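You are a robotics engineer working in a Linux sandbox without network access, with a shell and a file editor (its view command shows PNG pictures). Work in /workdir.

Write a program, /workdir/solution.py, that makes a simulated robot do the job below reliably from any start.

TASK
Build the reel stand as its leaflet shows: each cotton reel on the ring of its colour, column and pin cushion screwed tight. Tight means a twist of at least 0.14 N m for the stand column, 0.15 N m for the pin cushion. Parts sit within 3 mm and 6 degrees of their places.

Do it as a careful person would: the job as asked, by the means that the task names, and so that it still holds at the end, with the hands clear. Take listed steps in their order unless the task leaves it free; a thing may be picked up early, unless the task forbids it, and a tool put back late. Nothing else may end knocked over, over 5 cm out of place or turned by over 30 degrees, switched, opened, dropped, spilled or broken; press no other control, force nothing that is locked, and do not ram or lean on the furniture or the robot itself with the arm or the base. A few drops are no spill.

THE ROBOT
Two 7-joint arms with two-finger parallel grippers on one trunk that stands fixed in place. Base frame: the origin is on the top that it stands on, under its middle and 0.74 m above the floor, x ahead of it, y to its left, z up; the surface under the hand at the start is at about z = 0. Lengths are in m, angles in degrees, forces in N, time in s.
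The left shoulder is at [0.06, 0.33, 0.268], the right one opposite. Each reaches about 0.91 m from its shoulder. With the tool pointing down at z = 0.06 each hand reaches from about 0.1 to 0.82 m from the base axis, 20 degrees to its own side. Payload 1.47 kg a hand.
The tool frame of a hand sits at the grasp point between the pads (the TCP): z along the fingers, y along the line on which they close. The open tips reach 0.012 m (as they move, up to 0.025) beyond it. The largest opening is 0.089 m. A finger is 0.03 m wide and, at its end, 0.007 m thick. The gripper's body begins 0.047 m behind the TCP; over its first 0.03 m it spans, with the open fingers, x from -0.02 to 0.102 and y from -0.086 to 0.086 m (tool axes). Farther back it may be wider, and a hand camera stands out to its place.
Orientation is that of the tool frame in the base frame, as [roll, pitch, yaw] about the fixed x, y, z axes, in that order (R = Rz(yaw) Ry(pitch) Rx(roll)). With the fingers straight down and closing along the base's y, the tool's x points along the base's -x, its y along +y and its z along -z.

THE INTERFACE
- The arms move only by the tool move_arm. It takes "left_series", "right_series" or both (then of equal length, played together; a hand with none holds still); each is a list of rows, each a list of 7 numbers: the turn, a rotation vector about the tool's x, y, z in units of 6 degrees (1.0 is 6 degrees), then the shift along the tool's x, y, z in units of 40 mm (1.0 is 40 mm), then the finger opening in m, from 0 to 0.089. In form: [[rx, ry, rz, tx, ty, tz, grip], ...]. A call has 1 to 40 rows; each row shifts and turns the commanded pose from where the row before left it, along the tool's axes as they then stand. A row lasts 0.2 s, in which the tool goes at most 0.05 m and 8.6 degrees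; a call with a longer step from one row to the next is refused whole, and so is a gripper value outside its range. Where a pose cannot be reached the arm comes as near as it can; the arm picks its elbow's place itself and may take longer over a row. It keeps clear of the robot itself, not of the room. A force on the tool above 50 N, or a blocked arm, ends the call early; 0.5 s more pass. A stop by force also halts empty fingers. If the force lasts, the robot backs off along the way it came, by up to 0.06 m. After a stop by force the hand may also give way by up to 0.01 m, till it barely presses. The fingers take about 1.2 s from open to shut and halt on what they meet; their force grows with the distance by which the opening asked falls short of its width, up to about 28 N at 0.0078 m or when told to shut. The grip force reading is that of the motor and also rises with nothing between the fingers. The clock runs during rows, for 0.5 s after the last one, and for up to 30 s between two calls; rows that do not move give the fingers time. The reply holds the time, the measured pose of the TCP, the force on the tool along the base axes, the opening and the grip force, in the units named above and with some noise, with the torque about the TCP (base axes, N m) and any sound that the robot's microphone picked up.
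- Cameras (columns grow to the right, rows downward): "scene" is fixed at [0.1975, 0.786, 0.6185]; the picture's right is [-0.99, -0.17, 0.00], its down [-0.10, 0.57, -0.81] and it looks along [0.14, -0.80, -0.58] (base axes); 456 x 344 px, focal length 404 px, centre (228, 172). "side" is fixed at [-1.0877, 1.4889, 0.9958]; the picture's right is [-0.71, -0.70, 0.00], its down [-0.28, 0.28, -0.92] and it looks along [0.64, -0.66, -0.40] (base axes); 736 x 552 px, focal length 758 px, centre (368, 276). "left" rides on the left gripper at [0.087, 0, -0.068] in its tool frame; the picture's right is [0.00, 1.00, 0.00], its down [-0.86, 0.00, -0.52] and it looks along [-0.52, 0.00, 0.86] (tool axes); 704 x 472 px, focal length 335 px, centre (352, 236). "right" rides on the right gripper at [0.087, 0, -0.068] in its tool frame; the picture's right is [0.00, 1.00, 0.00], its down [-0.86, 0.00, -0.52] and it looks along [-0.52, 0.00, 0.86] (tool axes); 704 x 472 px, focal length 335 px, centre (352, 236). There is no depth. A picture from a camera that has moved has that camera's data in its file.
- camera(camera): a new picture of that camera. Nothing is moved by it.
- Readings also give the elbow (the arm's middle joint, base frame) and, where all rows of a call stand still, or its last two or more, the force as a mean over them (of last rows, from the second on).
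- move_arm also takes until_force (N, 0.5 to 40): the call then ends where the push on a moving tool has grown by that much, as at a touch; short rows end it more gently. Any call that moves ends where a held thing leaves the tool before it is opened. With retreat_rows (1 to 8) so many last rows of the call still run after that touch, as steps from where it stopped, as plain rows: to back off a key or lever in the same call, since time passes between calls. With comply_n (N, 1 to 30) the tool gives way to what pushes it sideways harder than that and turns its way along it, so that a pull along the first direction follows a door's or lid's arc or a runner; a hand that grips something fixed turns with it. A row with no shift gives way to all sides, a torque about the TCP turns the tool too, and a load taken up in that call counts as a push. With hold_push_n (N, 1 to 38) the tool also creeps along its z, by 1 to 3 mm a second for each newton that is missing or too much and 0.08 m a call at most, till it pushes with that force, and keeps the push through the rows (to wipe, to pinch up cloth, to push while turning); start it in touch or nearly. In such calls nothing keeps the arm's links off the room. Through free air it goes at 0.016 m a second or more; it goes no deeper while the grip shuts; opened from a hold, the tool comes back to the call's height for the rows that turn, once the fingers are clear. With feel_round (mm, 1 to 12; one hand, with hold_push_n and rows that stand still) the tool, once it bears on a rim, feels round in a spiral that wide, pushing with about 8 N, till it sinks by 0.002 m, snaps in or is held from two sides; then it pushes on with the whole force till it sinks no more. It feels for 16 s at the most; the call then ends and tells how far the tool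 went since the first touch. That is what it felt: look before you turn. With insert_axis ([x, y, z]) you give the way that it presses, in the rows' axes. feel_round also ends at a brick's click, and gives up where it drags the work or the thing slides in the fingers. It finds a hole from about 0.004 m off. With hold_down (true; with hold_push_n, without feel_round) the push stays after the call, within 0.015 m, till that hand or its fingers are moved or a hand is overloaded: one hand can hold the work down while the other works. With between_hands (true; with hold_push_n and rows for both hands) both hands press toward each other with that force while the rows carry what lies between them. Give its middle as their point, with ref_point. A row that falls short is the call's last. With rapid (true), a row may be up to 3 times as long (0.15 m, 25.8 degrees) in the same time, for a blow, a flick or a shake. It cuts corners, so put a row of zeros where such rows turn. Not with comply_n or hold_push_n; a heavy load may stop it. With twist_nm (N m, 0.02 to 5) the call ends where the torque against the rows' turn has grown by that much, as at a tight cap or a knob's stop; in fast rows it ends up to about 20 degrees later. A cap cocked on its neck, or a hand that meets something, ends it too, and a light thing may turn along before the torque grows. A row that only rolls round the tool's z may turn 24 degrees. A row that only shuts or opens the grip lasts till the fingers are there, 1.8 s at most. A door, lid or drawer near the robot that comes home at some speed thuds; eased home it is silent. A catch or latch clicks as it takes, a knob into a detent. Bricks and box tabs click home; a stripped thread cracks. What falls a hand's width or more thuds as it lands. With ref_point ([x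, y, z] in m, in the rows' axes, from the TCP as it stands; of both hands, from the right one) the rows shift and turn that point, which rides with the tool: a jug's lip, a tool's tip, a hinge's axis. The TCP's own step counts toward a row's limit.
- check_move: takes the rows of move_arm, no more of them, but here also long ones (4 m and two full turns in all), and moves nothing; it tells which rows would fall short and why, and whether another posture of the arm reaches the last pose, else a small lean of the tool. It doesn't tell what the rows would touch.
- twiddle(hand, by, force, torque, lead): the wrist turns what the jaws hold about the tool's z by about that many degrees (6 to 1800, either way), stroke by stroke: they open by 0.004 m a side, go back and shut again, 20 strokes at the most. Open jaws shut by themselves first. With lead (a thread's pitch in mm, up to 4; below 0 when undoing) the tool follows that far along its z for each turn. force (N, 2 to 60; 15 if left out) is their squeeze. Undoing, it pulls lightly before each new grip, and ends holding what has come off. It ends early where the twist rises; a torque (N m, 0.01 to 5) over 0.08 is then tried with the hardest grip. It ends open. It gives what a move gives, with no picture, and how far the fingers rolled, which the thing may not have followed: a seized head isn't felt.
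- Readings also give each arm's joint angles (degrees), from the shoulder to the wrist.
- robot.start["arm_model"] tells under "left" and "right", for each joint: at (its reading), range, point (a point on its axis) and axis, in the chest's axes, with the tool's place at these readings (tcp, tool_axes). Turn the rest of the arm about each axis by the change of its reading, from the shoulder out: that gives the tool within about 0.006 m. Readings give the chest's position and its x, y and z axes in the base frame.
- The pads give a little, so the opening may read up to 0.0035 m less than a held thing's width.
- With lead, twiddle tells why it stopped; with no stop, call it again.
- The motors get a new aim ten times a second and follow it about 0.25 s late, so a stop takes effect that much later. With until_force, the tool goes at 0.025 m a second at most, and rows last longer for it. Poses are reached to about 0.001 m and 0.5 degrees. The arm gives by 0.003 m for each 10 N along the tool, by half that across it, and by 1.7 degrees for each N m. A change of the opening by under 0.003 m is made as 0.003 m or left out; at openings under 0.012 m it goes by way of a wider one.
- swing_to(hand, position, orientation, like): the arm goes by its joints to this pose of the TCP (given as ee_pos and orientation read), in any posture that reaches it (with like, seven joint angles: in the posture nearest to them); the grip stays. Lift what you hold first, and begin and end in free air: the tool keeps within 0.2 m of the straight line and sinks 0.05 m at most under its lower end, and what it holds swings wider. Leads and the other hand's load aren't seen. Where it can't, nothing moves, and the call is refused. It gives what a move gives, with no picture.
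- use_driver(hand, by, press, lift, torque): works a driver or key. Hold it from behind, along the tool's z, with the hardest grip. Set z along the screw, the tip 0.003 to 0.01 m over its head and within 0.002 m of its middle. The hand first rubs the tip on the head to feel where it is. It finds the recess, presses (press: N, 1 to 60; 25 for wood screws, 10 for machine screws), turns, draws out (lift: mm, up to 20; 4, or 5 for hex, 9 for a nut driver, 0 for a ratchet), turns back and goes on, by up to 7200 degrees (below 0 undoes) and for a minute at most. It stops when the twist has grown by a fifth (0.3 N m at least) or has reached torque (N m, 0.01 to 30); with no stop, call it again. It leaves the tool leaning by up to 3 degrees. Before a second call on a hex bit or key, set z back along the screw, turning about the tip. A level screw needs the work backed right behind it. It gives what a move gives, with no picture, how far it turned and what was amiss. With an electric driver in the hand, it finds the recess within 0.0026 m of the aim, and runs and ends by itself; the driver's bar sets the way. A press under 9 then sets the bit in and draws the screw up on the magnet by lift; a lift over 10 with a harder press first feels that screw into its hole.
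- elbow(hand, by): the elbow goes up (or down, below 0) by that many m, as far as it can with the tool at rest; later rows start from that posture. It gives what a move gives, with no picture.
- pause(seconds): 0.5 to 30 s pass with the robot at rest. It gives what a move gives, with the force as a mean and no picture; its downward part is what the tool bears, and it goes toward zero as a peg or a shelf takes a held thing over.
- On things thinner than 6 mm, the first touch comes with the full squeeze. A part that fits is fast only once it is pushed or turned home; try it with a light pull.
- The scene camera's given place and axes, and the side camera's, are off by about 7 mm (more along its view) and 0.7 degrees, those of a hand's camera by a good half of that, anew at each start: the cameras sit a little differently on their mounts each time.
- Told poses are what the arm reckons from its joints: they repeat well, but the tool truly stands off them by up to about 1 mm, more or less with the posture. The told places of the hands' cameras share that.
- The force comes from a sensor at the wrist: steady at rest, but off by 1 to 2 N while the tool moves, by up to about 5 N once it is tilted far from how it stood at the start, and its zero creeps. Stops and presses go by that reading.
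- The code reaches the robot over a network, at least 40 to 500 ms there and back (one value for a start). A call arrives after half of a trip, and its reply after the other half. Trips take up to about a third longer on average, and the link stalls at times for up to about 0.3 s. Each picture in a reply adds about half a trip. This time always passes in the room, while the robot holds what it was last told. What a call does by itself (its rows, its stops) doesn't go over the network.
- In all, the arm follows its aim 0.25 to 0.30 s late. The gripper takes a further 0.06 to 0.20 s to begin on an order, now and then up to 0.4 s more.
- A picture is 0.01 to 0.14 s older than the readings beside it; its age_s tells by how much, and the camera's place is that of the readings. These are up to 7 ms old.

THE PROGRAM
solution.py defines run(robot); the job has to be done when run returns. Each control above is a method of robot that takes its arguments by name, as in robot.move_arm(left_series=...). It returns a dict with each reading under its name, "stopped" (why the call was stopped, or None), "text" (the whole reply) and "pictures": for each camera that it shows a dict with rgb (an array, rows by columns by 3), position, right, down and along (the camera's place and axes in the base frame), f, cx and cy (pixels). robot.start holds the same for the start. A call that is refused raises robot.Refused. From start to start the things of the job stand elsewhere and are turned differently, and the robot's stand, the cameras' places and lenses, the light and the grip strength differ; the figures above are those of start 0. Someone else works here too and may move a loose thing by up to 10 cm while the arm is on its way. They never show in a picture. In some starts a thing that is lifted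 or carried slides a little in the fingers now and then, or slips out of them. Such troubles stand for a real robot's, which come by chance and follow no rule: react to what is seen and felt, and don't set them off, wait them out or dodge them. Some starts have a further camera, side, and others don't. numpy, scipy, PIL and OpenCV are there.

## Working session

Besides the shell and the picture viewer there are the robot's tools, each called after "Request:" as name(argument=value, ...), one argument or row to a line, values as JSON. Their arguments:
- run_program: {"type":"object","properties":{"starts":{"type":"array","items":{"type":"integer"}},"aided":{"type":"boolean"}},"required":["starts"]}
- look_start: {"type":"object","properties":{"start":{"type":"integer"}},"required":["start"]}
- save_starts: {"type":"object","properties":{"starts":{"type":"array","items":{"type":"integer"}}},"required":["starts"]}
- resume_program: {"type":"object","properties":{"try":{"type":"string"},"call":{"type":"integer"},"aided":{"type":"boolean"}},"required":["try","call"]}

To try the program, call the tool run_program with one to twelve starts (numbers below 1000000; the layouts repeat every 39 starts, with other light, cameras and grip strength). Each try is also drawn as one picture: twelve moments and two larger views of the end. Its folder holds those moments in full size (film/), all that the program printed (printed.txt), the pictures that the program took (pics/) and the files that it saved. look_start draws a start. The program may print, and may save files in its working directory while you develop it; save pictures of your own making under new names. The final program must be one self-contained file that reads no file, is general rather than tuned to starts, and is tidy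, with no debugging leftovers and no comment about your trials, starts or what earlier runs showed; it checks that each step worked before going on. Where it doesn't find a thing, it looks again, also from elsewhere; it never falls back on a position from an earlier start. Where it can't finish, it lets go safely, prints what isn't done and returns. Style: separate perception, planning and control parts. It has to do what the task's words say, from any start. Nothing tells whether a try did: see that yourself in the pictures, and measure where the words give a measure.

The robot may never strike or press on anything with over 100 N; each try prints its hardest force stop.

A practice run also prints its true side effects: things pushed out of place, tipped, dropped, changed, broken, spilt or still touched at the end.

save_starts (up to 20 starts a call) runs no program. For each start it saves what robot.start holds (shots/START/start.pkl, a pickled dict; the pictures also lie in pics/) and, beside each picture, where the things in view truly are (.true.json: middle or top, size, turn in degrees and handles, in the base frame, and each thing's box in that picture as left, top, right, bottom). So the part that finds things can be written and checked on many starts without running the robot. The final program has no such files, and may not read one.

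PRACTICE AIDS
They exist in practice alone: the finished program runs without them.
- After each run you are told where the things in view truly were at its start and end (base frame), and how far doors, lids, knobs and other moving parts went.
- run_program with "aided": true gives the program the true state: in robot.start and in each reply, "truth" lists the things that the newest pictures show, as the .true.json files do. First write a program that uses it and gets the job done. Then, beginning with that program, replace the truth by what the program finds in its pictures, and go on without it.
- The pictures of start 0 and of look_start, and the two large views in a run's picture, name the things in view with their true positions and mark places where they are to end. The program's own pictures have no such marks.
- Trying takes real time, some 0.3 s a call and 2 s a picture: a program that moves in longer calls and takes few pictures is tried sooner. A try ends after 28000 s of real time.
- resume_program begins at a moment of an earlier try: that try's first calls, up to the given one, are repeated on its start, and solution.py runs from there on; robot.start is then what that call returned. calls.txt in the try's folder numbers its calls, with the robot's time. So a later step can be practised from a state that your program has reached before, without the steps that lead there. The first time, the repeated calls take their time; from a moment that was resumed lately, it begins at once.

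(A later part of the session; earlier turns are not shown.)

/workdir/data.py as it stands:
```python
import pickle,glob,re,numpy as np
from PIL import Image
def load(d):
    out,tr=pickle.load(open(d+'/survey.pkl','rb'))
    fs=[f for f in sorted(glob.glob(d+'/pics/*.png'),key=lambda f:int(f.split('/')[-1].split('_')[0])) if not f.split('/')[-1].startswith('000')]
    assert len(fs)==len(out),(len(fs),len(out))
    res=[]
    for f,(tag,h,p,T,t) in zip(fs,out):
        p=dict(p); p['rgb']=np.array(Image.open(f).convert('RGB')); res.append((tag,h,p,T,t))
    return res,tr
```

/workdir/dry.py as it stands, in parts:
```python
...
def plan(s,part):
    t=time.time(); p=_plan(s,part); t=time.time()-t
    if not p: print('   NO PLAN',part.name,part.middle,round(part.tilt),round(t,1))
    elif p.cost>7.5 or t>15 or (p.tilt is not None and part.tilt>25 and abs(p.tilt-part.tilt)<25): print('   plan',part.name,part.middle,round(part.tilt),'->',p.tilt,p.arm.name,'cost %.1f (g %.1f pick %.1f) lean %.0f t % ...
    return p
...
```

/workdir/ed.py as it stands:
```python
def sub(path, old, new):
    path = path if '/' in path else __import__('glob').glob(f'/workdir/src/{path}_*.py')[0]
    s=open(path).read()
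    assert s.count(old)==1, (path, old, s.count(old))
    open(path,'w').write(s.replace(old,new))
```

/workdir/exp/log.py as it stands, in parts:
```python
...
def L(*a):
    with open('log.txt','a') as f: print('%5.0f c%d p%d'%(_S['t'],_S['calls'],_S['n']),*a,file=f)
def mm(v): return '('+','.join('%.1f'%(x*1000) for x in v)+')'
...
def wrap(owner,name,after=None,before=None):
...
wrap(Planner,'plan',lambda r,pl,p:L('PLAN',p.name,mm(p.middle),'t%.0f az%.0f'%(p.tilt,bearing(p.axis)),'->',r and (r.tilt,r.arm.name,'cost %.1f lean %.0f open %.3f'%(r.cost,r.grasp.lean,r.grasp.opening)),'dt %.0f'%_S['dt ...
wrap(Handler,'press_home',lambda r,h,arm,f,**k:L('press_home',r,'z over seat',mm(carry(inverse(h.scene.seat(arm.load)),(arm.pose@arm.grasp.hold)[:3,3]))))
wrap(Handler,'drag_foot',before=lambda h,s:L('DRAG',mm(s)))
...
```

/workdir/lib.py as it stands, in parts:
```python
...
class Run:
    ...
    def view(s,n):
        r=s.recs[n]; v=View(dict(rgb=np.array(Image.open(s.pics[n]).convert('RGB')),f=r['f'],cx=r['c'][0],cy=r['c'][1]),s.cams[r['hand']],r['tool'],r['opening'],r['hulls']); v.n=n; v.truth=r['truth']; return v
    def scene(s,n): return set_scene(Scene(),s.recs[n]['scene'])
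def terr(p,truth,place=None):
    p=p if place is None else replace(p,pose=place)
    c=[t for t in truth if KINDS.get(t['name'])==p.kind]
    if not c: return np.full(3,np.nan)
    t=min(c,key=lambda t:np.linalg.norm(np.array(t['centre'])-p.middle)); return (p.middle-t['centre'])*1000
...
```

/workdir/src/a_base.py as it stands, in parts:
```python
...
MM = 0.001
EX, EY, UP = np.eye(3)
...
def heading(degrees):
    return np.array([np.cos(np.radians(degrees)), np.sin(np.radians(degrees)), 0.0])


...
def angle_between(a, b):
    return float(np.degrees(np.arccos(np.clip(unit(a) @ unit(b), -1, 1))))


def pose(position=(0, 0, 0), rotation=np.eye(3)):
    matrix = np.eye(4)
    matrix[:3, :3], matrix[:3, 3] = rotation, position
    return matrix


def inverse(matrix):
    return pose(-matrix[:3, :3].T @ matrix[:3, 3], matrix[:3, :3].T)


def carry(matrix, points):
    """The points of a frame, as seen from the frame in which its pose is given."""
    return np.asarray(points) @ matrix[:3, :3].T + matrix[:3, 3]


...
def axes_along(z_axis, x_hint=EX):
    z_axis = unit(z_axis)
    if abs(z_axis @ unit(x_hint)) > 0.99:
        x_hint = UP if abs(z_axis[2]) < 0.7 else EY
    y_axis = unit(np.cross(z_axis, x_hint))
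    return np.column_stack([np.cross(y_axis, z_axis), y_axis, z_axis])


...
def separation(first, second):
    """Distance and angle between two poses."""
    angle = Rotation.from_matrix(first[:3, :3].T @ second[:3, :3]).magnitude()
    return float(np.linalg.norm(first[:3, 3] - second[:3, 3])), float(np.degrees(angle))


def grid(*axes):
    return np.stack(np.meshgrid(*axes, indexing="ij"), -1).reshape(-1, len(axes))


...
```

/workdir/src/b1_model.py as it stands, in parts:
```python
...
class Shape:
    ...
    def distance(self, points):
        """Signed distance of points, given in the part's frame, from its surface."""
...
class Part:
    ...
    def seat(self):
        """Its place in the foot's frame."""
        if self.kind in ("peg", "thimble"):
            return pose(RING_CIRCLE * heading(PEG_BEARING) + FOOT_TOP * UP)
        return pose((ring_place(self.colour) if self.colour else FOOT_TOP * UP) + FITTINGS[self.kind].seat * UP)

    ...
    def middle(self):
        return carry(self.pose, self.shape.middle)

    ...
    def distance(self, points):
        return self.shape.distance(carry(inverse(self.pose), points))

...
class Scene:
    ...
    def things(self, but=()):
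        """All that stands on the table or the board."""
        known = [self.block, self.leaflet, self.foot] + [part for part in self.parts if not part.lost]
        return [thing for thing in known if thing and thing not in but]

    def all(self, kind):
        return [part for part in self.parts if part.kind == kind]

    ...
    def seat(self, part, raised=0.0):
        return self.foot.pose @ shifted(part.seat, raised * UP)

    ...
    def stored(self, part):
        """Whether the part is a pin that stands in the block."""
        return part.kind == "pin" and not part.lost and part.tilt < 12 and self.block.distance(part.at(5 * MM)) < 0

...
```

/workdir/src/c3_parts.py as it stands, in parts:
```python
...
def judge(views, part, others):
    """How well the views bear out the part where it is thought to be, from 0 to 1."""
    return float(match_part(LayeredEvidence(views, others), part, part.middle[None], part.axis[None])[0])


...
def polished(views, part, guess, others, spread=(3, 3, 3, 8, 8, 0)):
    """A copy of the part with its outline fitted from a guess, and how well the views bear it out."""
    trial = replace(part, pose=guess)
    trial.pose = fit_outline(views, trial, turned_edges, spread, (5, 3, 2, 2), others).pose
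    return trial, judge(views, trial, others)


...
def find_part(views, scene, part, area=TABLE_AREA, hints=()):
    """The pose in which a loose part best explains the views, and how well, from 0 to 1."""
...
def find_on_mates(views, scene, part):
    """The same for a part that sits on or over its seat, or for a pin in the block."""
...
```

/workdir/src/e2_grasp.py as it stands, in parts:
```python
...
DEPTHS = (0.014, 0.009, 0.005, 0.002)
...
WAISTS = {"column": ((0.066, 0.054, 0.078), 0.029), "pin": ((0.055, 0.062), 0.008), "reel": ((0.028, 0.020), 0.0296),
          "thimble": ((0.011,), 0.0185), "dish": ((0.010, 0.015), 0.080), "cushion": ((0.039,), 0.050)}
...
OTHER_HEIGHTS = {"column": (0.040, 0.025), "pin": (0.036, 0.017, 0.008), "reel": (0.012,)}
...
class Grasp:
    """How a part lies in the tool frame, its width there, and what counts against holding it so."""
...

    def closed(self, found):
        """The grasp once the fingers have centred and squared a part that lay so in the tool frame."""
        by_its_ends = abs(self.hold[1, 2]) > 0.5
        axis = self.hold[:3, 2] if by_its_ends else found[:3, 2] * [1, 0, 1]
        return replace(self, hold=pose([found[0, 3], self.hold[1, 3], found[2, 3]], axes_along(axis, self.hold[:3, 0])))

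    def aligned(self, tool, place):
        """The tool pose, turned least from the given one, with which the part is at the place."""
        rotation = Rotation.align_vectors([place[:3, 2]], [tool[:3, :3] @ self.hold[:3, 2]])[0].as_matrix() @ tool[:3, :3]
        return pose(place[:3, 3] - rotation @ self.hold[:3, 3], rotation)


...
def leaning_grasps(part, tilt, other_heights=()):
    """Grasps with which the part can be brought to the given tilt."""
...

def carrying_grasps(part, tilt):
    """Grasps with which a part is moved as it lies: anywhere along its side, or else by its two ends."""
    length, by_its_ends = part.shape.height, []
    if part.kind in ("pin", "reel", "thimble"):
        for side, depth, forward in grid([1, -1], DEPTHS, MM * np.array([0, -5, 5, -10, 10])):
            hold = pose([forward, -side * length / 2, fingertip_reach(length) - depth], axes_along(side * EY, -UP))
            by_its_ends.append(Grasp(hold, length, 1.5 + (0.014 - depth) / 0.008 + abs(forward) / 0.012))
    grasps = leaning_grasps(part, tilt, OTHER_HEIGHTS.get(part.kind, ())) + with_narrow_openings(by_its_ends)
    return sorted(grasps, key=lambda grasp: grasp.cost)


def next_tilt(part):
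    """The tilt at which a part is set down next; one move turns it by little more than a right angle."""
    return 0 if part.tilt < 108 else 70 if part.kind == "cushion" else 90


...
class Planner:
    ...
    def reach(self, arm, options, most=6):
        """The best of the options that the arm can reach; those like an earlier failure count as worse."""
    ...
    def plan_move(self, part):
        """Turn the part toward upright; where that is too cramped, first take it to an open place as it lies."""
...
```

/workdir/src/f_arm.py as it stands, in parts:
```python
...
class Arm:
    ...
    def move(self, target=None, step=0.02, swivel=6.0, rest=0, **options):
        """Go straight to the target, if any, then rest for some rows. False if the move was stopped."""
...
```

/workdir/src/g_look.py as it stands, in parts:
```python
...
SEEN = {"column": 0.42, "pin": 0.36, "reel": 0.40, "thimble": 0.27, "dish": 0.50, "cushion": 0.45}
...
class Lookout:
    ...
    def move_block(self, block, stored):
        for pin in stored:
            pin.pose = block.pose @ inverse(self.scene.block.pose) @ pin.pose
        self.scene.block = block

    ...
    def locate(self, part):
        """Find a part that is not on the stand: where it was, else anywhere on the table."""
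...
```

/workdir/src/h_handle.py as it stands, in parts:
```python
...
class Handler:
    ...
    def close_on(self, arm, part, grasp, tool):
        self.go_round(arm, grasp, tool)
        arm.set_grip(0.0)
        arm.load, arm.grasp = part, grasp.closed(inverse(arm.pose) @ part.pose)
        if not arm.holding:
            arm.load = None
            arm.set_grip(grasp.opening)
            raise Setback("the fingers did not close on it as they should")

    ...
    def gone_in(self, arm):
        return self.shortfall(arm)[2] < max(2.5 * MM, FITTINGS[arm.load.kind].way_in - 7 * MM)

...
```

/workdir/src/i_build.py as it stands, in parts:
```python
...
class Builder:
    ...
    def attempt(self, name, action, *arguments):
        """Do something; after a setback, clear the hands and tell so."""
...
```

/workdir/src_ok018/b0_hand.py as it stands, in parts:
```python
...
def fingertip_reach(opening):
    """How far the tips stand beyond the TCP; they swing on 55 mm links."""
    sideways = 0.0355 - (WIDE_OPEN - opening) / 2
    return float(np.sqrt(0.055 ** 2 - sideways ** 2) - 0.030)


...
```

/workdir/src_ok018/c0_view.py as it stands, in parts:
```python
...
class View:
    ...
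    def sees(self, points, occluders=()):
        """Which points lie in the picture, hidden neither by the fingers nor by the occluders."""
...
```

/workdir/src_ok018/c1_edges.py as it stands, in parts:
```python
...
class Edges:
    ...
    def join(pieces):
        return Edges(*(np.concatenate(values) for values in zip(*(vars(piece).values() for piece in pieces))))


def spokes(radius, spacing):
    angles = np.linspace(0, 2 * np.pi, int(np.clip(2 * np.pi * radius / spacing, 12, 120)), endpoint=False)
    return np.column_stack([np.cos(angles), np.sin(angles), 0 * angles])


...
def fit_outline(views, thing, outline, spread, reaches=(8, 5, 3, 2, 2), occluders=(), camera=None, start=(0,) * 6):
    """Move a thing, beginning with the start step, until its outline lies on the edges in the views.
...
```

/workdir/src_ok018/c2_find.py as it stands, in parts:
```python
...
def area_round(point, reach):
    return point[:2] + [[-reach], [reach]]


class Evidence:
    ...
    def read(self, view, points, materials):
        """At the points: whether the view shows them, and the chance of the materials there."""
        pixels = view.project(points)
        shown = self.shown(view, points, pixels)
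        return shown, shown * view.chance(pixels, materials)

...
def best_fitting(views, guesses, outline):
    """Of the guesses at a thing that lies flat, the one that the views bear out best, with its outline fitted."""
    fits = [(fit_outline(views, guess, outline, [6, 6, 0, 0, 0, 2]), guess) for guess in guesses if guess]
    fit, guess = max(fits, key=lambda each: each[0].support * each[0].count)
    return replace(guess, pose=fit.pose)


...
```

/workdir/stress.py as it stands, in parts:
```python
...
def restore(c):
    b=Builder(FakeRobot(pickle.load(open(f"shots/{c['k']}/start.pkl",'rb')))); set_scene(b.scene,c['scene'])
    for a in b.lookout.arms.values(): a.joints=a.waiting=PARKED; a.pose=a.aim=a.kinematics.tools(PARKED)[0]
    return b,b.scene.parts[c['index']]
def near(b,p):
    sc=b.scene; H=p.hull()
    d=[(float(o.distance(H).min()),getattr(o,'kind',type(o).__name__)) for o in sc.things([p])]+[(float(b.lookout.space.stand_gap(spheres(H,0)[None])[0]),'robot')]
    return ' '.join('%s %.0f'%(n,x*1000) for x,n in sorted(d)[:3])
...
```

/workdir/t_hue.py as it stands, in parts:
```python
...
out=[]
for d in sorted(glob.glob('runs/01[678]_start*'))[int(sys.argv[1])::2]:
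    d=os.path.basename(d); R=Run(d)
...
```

```bash
cd /workdir; export OMP_NUM_THREADS=1 OPENBLAS_NUM_THREADS=1; sed -n 19,34p runs/018_start37/log.txt | cut -c1-170; python3 - <<'E'
from lib import *
import os
for d in sorted(glob.glob('runs/01[678]_start*')):
    R=Run(os.path.basename(d)); n0=next(i for i,r in enumerate(R.recs) if len(r['scene']['parts'])>14); sc=R.scene(n0)
    tr=[t for r in R.recs[:12] for t in r['truth']]
    print(d[5:].replace('_start','/'),' '.join('%.1f'%np.linalg.norm(terr(p,tr)[:2]) for p in sc.all('pin')[::2]),end=' | ')
E
```

```text
  106 c65 p20 find thimble 0..11 (131.0,-163.3,9.3) m 0.57 tilt 95
  145 c73 p22 find column [20, 21] (276.9,306.8,22.5) m 0.68 err(-0.1,0.8,-0.5) tilt 88/88
  145 c73 p22 PLAN column (276.9,306.8,22.5) t88 az-138 -> (0, 'right', 'cost 5.4 lean 29 open 0.043') dt 3
  161 c78 p23 confirmed column err(1.7,0.8,-4.0) tilt 90/88 m 0.63
  168 c80 p23   reply right ['until_force'] (266.9,296.4,35.5) op 0.0428 F [-0.5 -0.8  1.2] stopped in row 15 (right hand): TOUCH
  168 c80 p23 RECOVER Setback('the fingers met something on their way down') ['mount', 'take', 'close_on', 'go_round']
  193 c90 p25 find column [23, 24] (276.9,306.7,22.6) m 0.70 err(-0.1,0.7,-0.4) tilt 88/88
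  193 c90 p25 PLAN column (276.9,306.7,22.6) t88 az-138 -> (90, 'left', 'cost 3.8 lean 97 open 0.043') dt 4
  202 c93 p26 confirmed column err(-0.0,0.7,-0.7) tilt 89/88 m 0.70
  210 c96 p26 shut left (270.2,300.9,37.5) op 0.0288
  215 c98 p26   reply left ['hand', 'position', 'orientation', 'like'] (464.4,260.3,315.5) op 0.0000 F [-0.3  0.1 -0.3] stopped (left hand): the held thing left the tool
  215 c98 p26 RECOVER Setback('a swing ended early (stopped (left hand): the held thing left the tool; the commanded pose is now the measured one)') ['mount', 'set_down',
  233 c108 p28 find column [26, 27] (350.2,278.3,42.4) m 0.36 err(-7.8,3.3,-1.6) tilt 72/69
  233 c108 p28 SWEEP
  301 c147 p40 find_foot (251.1,-11.7,8.4) 138 m 0.94
  301 c147 p40 find_board (323.0,0.8,0.0) 2 m 0.77
016/15 0.6 0.5 0.8 | 016/16 0.3 0.2 0.4 | 016/3 1.0 1.2 1.0 | 016/4 0.5 0.3 0.2 | 016/6 1.0 1.0 1.0 | 016/7 0.3 0.6 0.1 | 017/10 0.3 0.5 0.2 | 017/12 0.3 0.2 0.3 | 017/14 0.6 0.7 0.9 | 017/18 0.4 0.1 0.3 | 017/2 0.2 0.1 0.1 | 017/23 0.2 0.1 0.7 | 017/5 0.6 0.6 0.6 | 017/8 0.5 0.6 0.6 | 018/17 0.9 0.8 0.7 | 018/19 0.7 0.3 0.0 | 018/24 0.6 1.0 0.8 | 018/28 0.2 0.5 0.4 | 018/30 0.8 0.7 0.7 | 018/31 1.2 1.7 1.2 | 018/36 0.6 0.7 0.5 | 018/37 1.7 1.6 1.5 | 
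```

```bash
cd /workdir; export OMP_NUM_THREADS=1 OPENBLAS_NUM_THREADS=1; cat > t_pins.py <<'E'
from lib import *
import os
full,empty,errs=[],[],[]
for d in sorted(glob.glob('runs/01[678]_start*')):
    if 'start28' in d: continue
    R=Run(os.path.basename(d)); n0=next(i for i,r in enumerate(R.recs) if len(r['scene']['parts'])>14); s0=R.scene(n0)
    ns=[int(l.split()[2][1:])-1 for l in open(d+'/log.txt') if 'confirmed pin' in l and 'tilt 0/' in l][:5]
    for k,n in enumerate(ns):
        v=R.view(n); sc=R.scene(n); sc.block=s0.block
        for p,q in zip(sc.all('pin'),s0.all('pin')):
            if sc.stored(p): p.pose=q.pose
        for j,q in enumerate(s0.all('pin')):
            if abs(j-k)>1 or not v.sees(q.middle[None]).all(): continue
            there=np.linalg.norm(terr(q,v.truth))<6; me=sc.all('pin')[j]
            t,m=polished([v],q,q.pose,sc.things([me]),(1,1,0.3,3,3,0))
            (full if there else empty).append(m)
            if there and j==k: errs.append(np.r_[terr(t,v.truth)@v.tool[:3,:3],t.tilt-min((x for x in v.truth if x['name']=='reel pin'),key=lambda x:np.linalg.norm(x['centre']-q.middle))['tilt']])
print('full',len(full),np.percentile(full,[0,2,10,50,90]).round(2),'empty',len(empty),np.percentile(empty,[50,90,98,100]).round(2))
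print(np.percentile(np.abs(errs),[50,90,100],axis=0).round(1))
E
python3 t_pins.py
```

```text
full 186 [0.21 0.28 0.39 0.47 0.55] empty 86 [0.2  0.25 0.27 0.28]
[[0.4 0.3 0.  0.4]
 [0.9 0.7 0.  0.9]
 [3.3 2.2 0.  6.9]]
```

```bash
cd /workdir; export OMP_NUM_THREADS=1 OPENBLAS_NUM_THREADS=1; python3 - <<'E'
from ed import sub
sub('c3','''    if part.kind == "pin":
        guesses += [place for place in scene.pin_places() if not any(
            separation(place, pose(pin.pose[:3, 3]))[0] < 0.01 for pin in scene.all("pin") if pin is not part)]
    guesses = sorted(guesses, key=lambda guess: -judge(views, replace(part, pose=guess), others))[:2]
    trial, score = max((polished(views, part, guess, others, (0.4, 0.4, 3, 1, 1, 0)) for guess in guesses),
                       key=lambda result: result[1])
    return trial.pose, score
''','''    if part.kind == "pin":
        leans = [pose()] + [pose(-MM * side, axes_along(UP + 0.11 * side)) for side in spokes(1, 1)]
        guesses += [place @ lean for place in scene.pin_places() for lean in leans
                    if all(pin.distance(carry(place, 0.01 * UP)) > 0 for pin in others if pin in scene.all("pin"))]
    trials = sorted((replace(part, pose=guess) for guess in guesses), key=lambda trial: -judge(views, trial, others))[:2]
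    trial, score = max((polished(views, part, trial.pose, others,
                                 (1, 1, 0.3, 2, 2, 0) if scene.stored(trial) else (0.4, 0.4, 3, 1, 1, 0))
                        for trial in trials), key=lambda result: result[1])
    return trial.pose, score
''')
sub('g','"pin": 0.36,','"pin": 0.43,')
sub('g','''    def inspect(self, part):''','''    def margin(self, part, place, match):
        """By how much a match is better than is needed; a pin stands out little from its block."""
        return match - SEEN[part.kind] + 0.12 * self.scene.stored(replace(part, pose=place, lost=False))

    def inspect(self, part):''')
sub('g','''        place, match = find_part(views, scene, part, area_round(part.middle, 0.15), [part.middle])
        on_mate, mate_match = find_on_mates(views, scene, part)
        if mate_match > match - 0.03:
            place, match = on_mate, mate_match
        if match < SEEN[part.kind]:
            return False
''','''        loose = find_part(views, scene, part, area_round(part.middle, 0.15), [part.middle])
        on_mate = find_on_mates(views, scene, part)
        place, match = on_mate if self.margin(part, *on_mate) > self.margin(part, *loose) - 0.03 else loose
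        if self.margin(part, place, match) < 0:
            return False
''')
sub('g','''                                   key=lambda found: -found[1]):
            if match > SEEN[part.kind] - 0.1:
''','''                                   key=lambda found: -self.margin(part, *found)):
            if self.margin(part, place, match) > -0.1:
''')
sub('g','''        if scene.stored(part):
            fit = fit_outline([view], scene.block, block_edges, [2, 2, 0.3, 0, 0, 1], (6, 3, 2), scene.parts)
            self.move_block(replace(scene.block, pose=fit.pose), [pin for pin in scene.parts if scene.stored(pin)])
            trial, least = part, 0.2
        else:
            trial, _ = polished(self.close_ups.get(part, []) + [view], part, part.pose, others, (2, 2, 2, 3, 3, 0))
            least = SEEN[part.kind] - 0.05
        if polished([view], trial, trial.pose, others, (0.7, 0.7, 0.7, 1, 1, 0))[1] < least:
''','''        trial, _ = polished(self.close_ups.get(part, []) + [view], part, part.pose, others, (2, 2, 2, 3, 3, 0))
        _, match = polished([view], trial, trial.pose, others, (0.7, 0.7, 0.7, 1, 1, 0))
        if self.margin(part, part.pose, match) < -0.06:
''')
sub('g','''        stored = [pin for pin in scene.parts if scene.stored(pin)]
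        self.move_block(best_fitting(views, [scene.block, block], block_edges), stored)
''','''        scene.move_block(best_fitting(views, [scene.block, block], block_edges))
''')
sub('g','''    def move_block(self, block, stored):
        for pin in stored:
            pin.pose = block.pose @ inverse(self.scene.block.pose) @ pin.pose
        self.scene.block = block

''','')
sub('b1','''    def pin_places(self):''','''    def move_block(self, block):
        for pin in filter(self.stored, self.parts):
            pin.pose = block.pose @ inverse(self.block.pose) @ pin.pose
        self.block = block

    def pin_places(self):''')
sub('i','''        self.doubted = set()
''','')
sub('i','''        scene, doubted = self.scene, part in self.doubted
        self.doubted.add(part)
        for _ in range(5):
            if doubted or not scene.stored(part):
                self.lookout.locate(part)
''','''        scene = self.scene
        for _ in range(5):
            self.lookout.locate(part)
''')
# no endless relocation
sub('e2','''self.latest, self.failed, self.carried = [], [], set()''','''self.latest, self.failed, self.carried = [], [], []''')
sub('e2','''        move = self.plan_move(part)
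        return move if not plan or (move and move.reach.cost + 1.5 < plan.reach.cost) else plan
''','''        move = self.plan_move(part) if part.tilt > 25 or self.carried.count(part) < 2 else None
        if not move or (plan and plan.reach.cost < move.reach.cost + 1.5):
            return plan
        self.carried += [part] * (abs(move.tilt - part.tilt) < 25)
        return move
''')
sub('e2','''        if not carrying or (turning and turning.cost < carrying.cost + 3.5):
            return turning
        self.carried.add(part)
        return carrying
''','''        return turning if not carrying or (turning and turning.cost < carrying.cost + 3.5) else carrying
''')
E
grep -n "press_home\|feel" exp/log.py
python3 - <<'E'
s=open('/workdir/exp/log.py').read()
a=s.index("wrap(Handler,'press_home'"); b=s.index('\n',a)
s=s[:a]+"""wrap(Handler,'press_home',lambda r,h,arm:L('press_home',arm.holding and h.gone_in(arm),'z over seat',mm(carry(inverse(h.scene.seat(arm.load)),(arm.pose@arm.grasp.hold)[:3,3]))))
wrap(None,'find_on_rim',lambda r,view,p,hold,h:L('onrim',p.name,view.n,'shift',mm((view.tool@r[0]-view.tool@hold)[:3,3]),'ang %.1f'%angle_between(r[0][:3,2],hold[:3,2]),'m %.2f'%r[1],terr(p,view.tool@r[0]),'| before',terr(p,view.tool@hold)))
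wrap(None,'recolour',lambda r,views,sc,p:r and L('RECOLOUR',p.name))"""+s[b:]
open('/workdir/exp/log.py','w').write(s)
E
(timeout 550 python3 dry.py 19 36 11 13 20 21 22 > dryA.txt 2>&1 & timeout 550 python3 dry.py 25 26 27 29 32 33 34 35 38 > dryB.txt 2>&1; wait); cat dryA.txt dryB.txt | cut -c1-160
```

```text
51:wrap(Handler,'press_home',lambda r,h,arm,f,**k:L('press_home',r,'z over seat',mm(carry(inverse(h.scene.seat(arm.load)),(arm.pose@arm.grasp.hold)[:3,3]))))
layout 19 shift [0.036 0.    0.   ]
   plan column [0.53   0.073  0.0159] 91 -> 90 left cost 4.4 (g 0.9 pick 2.8) lean 90 t 4.3
   plan yellow reel [ 0.163  -0.318   0.0148] 90 -> 0 right cost 9.0 (g 2.2 pick 6.3) lean 60 t 9.2
   plan thimble [ 0.268 -0.458  0.02 ] 0 -> None right cost 8.8 (g 1.4 pick 2.1) lean 12 t 10.2
   missing [] swings 109 t 56
layout 36 shift None
   NO PLAN thimble [ 0.492  -0.11    0.0095] 90 6.6
Setback with the thimble: there is no way to take it.
   NO PLAN thimble [ 0.492  -0.11    0.0095] 90 5.0
Setback with the thimble: there is no way to take it.
   missing ['the thimble', 'the dish'] swings 80 t 22
layout 11 shift None
   missing [] swings 92 t 24
layout 13 shift None
   missing [] swings 94 t 17
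layout 20 shift None
   plan blue reel [ 0.45   -0.278   0.0148] 90 -> 0 right cost 7.6 (g 2.1 pick 5.2) lean 53 t 6.6
   missing [] swings 107 t 28
layout 21 shift None
   missing [] swings 92 t 34
layout 22 shift None
   missing [] swings 99 t 20
layout 25 shift None
   missing [] swings 93 t 32
layout 26 shift [ 0.018 -0.002  0.   ]
   missing [] swings 103 t 29
layout 27 shift None
   plan column [0.257 0.143 0.024] 92 -> 90 right cost 2.2 (g 0.6 pick 0.8) lean 91 t 4.3
   missing [] swings 97 t 28
layout 29 shift [ 0.046 -0.006  0.   ]
   plan green reel [ 0.156  -0.295   0.0148] 90 -> 90 right cost 9.2 (g 3.0 pick 4.8) lean 90 t 7.6
   missing [] swings 100 t 32
layout 32 shift None
   missing [] swings 110 t 29
layout 33 shift [0.024 0.    0.   ]
   plan blue reel [ 0.171  -0.2     0.0148] 90 -> 90 left cost 6.2 (g 1.3 pick 4.0) lean 98 t 5.7
   missing [] swings 107 t 19
layout 34 shift None
   missing [] swings 103 t 30
layout 35 shift None
   missing [] swings 93 t 20
layout 38 shift None
   missing [] swings 105 t 45
```

```bash
cd /workdir; export OMP_NUM_THREADS=1 OPENBLAS_NUM_THREADS=1; python3 - <<'E'
from ed import sub
s=open('src/e2_grasp.py').read()
a=s.index('def carrying_grasps('); b=s.index('def next_tilt(')
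s=s[:a]+'''def carrying_grasps(part, tilt):
    """Grasps with which a part is moved as it lies: along its side, else by its ends or askew, for the fingers to square."""
    shape, grasps = part.shape, leaning_grasps(part, tilt, OTHER_HEIGHTS.get(part.kind, ()))
    skews = {"pin": [90], "reel": [90, 70, 110, 20, 160], "thimble": [90, 70, 110, 20, 160, 55, 125, 30, 150]}
    for skew, side, depth, forward in grid(skews.get(part.kind, []), [1, -1], DEPTHS, MM * np.array([0, -5, 5, -10, 10])):
        axis = side * heading(skew)
        width = shape.height if 45 < skew < 135 else WAISTS[part.kind][1]
        span = np.abs(axis[:2]) @ [2 * shape.radius, shape.height]
        hold = pose([forward, 0, fingertip_reach(width) - depth] - shape.height / 2 * axis, axes_along(axis, -UP))
        grasps.append(Grasp(hold, width, 1.5 + 1.5 * (skew != 90) + (0.014 - depth) / 0.008 + abs(forward) / 0.012,
                            span - width + 0.009))
    return sorted(grasps, key=lambda grasp: grasp.cost)


'''+s[b:]
a=s.index('    def closed(self'); b=s.index('    def aligned(self')
s=s[:a]+'''    def closed(self, part, tool):
        """The grasp once the fingers have centred and squared the part."""
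        middle, axis = carry(inverse(tool), part.middle), part.axis @ tool[:3, :3]
        rotation = axes_along(axis * (EY if abs(axis[1]) > 0.71 else [1, 0, 1]), self.hold[:3, 0])
        return replace(self, hold=pose(middle * [1, 0, 1] - rotation @ part.shape.middle, rotation))

'''+s[b:]
open('src/e2_grasp.py','w').write(s)
sub('h','grasp.closed(inverse(arm.pose) @ part.pose)','grasp.closed(part, arm.pose)')
E
(timeout 550 python3 dry.py 36 > dryA.txt 2>&1 & cat > t_cases.py <<'E'
from stress import *
for f in sorted(glob.glob('cases/*.pkl')):
    c=pickle.load(open(f,'rb')); b,p=restore(c); t=time.time(); s='%s L%d %s %s t%.0f %s'%(f[6:-4],c['k'],p.kind,(p.middle*1000).round(),p.tilt,near(b,p))
    ok=b.attempt('x',b.mount,p); print(s,ok,'%.0fs'%(time.time()-t),flush=True)
E
timeout 560 python3 t_cases.py; wait); cat dryA.txt
```

```text
10 L30 pin [396. -43.  13.] t90 foot 5 Leaflet 33 Box 64 True 19s
132 L33 column [393.  86.  25.] t91 Box 11 reel 12 pin 25 True 6s
147 L2 pin [315. 143.  13.] t90 foot 6 Box 7 pin 23 True 17s
175 L29 thimble [ 367. -332.   18.] t90 cushion 13 Leaflet 123 foot 201 True 9s
179 L38 pin [347.  99.  13.] t90 foot 2 Box 39 column 62 True 13s
191 L4 pin [462. -13.  13.] t90 reel 13 Leaflet 21 foot 27 True 20s
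208 L34 pin [320. 193.  13.] t90 Box 7 pin 23 pin 30 True 11s
220 L30 pin [248.   5.  13.] t90 foot 6 dish 12 peg 43 True 33s
245 L38 reel [ 163. -166.   15.] t90 cushion 9 reel 74 robot 104 True 8s
Setback with x: there is no way to take it.
248 L20 thimble [80.  5. 11.] t0 robot 31 foot 107 peg 130 False 9s
274 L20 pin [238.  80.  13.] t90 foot 4 dish 38 thimble 52 True 19s
34 L2 column [99.  2. 20.] t98 robot 27 thimble 65 foot 74 True 8s
43 L19 thimble [ 228. -450.   20.] t0 robot 132 cushion 132 foot 182 True 9s
layout 36 shift None
   NO PLAN thimble [ 0.492  -0.11    0.0095] 90 5.5
Setback with the thimble: there is no way to take it.
   NO PLAN thimble [ 0.492  -0.11    0.0095] 90 5.6
Setback with the thimble: there is no way to take it.
   missing ['the thimble', 'the dish'] swings 80 t 20
```

```bash
cd /workdir; cat build.sh; ls; wc -l src/*.py; ls runs | tail -30
```

```text
#!/bin/bash
# usage: build.sh [exp file]   -> solution.py
cd /workdir
{ first=1; for f in src/*.py; do [ $first = 1 ] || printf '\n\n'; first=0; cat $f; done; if [ -n "$1" ]; then printf '\n\n'; cat exp/common.py "$@"; fi; } > solution.py
python3 -c "import ast;ast.parse(open('solution.py').read())"
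O006.pkl
S.pkl
__pycache__
a.txt
b.txt
build.sh
cal0.py
cases
col1.py
col2.py
data.py
dbg_way.py
dev0.py
dry.py
dry2.py
dryA.txt
dryB.txt
ed.py
exp
hue0.pkl
hue1.pkl
inhand0.pkl
inhand1.pkl
lib.py
m1.py
m2.py
m3.py
m4.py
m_scene.png
pics
rep.py
runs
shots
slides.pkl
solution.py
src
src_bak_ctx4
src_ok016
src_ok017
src_ok018
stA.txt
stB.txt
start0
stress.py
t_19.py
t_37.py
t_cases.py
t_crop.py
t_dish.py
t_find.py
t_fix.py
t_flip.py
t_hold.py
t_hue.py
t_inhand.py
t_inhand2.py
t_kin.py
t_near.py
t_p.py
t_pins.py
t_reels.py
t_slide.py
t_sw.py
t_w24.py
t_way.py
t_way2.py
tab.py
v.png
v2.png
vis.py
ways
x005.npy
x006.pkl
   103 src/a_base.py
    46 src/b0_hand.py
   289 src/b1_model.py
   148 src/c0_view.py
   191 src/c1_edges.py
   156 src/c2_find.py
   242 src/c3_parts.py
    95 src/d_kin.py
   180 src/e1_plan.py
   377 src/e2_grasp.py
   113 src/f_arm.py
   271 src/g_look.py
   225 src/h_handle.py
   107 src/i_build.py
  2543 total
012_start7
013_start0
013_start7
014_start0
014_start1
014_start7
014_start9
015_start9
016_start15
016_start16
016_start3
016_start4
016_start6
016_start7
017_start10
017_start12
017_start14
017_start18
017_start2
017_start23
017_start5
017_start8
018_start17
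018_start19
018_start24
018_start28
018_start30
018_start31
018_start36
018_start37
```

```bash
cd /workdir; cat src/i_build.py
```

```text
# =============================================================================
# The job
# =============================================================================

class Builder:
    """Goes through the leaflet's steps in their order."""

    TRIES = 6

    def __init__(self, robot):
        self.lookout = Lookout(robot)
        self.handler = Handler(self.lookout)
        self.scene, self.planner = self.lookout.scene, self.lookout.planner

    def attempt(self, name, action, *arguments):
        """Do something; after a setback, clear the hands and tell so."""
        try:
            action(*arguments)
        except Setback as setback:
            print(f"Setback with {name}: {setback}.")
            self.planner.note_outcome(False)
            with suppress(Setback):
                self.handler.recover()
            return False
        self.planner.note_outcome(True)
        return True

    def lay_foot_flat(self):
        shift = self.planner.foot_shift()
        if shift is not None:
            try:
                self.handler.drag_foot(shift)
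            finally:
                self.handler.recover()
                with suppress(Setback):
                    self.lookout.look_at_foot()
            self.lookout.calibrate()
        if self.scene.foot.tilt > LEVEL:
            raise Setback("it does not lie flat")

    def make_room(self, part):
        """Move the nearest loose neighbour of a part that cannot be taken."""
        neighbours = [other for other in self.scene.loose() if other is not part and other.kind != "pin"]
        neighbour = min(neighbours, key=lambda other: part.distance(other.hull()).min(), default=None)
        if neighbour and part.distance(neighbour.hull()).min() < 0.06:
            self.lookout.locate(neighbour)
            plan = self.planner.plan_move(neighbour)
            if plan:
                self.handler.take(plan, neighbour)
                self.handler.set_down(plan.arm, plan.tilt)
                return
        raise Setback("there is no way to take it")

    def mount(self, part):
        """Bring a part onto the stand, first turning it upright if need be."""
        scene = self.scene
        for _ in range(5):
            self.lookout.locate(part)
            if FITTINGS[part.kind].thread and scene.on_mate(part):
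                self.handler.tighten(part)
                return
            if scene.on_mate(part) and self.lookout.is_home(self.lookout.close_ups[part], part):
                part.pose, part.fitted = scene.seat(part), True
                return
            plan = self.planner.plan(part)
            if not plan:
                self.make_room(part)
                continue
            self.handler.take(plan, part)
            if plan.tilt is None:
                self.handler.fit(plan.arm)
                return
            self.handler.set_down(plan.arm, plan.tilt)
        raise Setback("it does not stay upright")

    def mount_all(self, kind):
        for _ in range(self.TRIES):
            for part in self.scene.all(kind):
                if not part.fitted:
                    self.attempt(f"the {part.name}", self.mount, part)
        return all(part.fitted for part in self.scene.all(kind))

    def check_stand(self):
        views = self.lookout.look_at_foot()
        for part in self.scene.parts:
            if part.kind in ("reel", "thimble", "dish", "cushion") and not self.lookout.is_home(views, part):
                print(f"The {part.name} does not seem to be home.")

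    def build(self):
        """Returns what is not done."""
        if not any(self.attempt("the survey", self.lookout.survey) for _ in range(3)):
            return ["everything, as the parts were not found"]
        any(self.attempt("the foot", self.lay_foot_flat) for _ in range(3))
        if all(map(self.mount_all, FITTINGS)):
            self.attempt("the last check", self.check_stand)
        return [f"the {part.name}" for kind in FITTINGS for part in self.scene.all(kind) if not part.fitted]

    def clear_hands(self):
        for arm in sorted(self.lookout.arms.values(), key=lambda arm: arm.parked):
            self.attempt(f"clearing the {arm.name} hand", self.lookout.park, arm)


def run(robot):
    builder = Builder(robot)
    missing = builder.build()
    builder.clear_hands()
    print("Not done: " + ", ".join(missing) + "." if missing else "The reel stand is built.")
```

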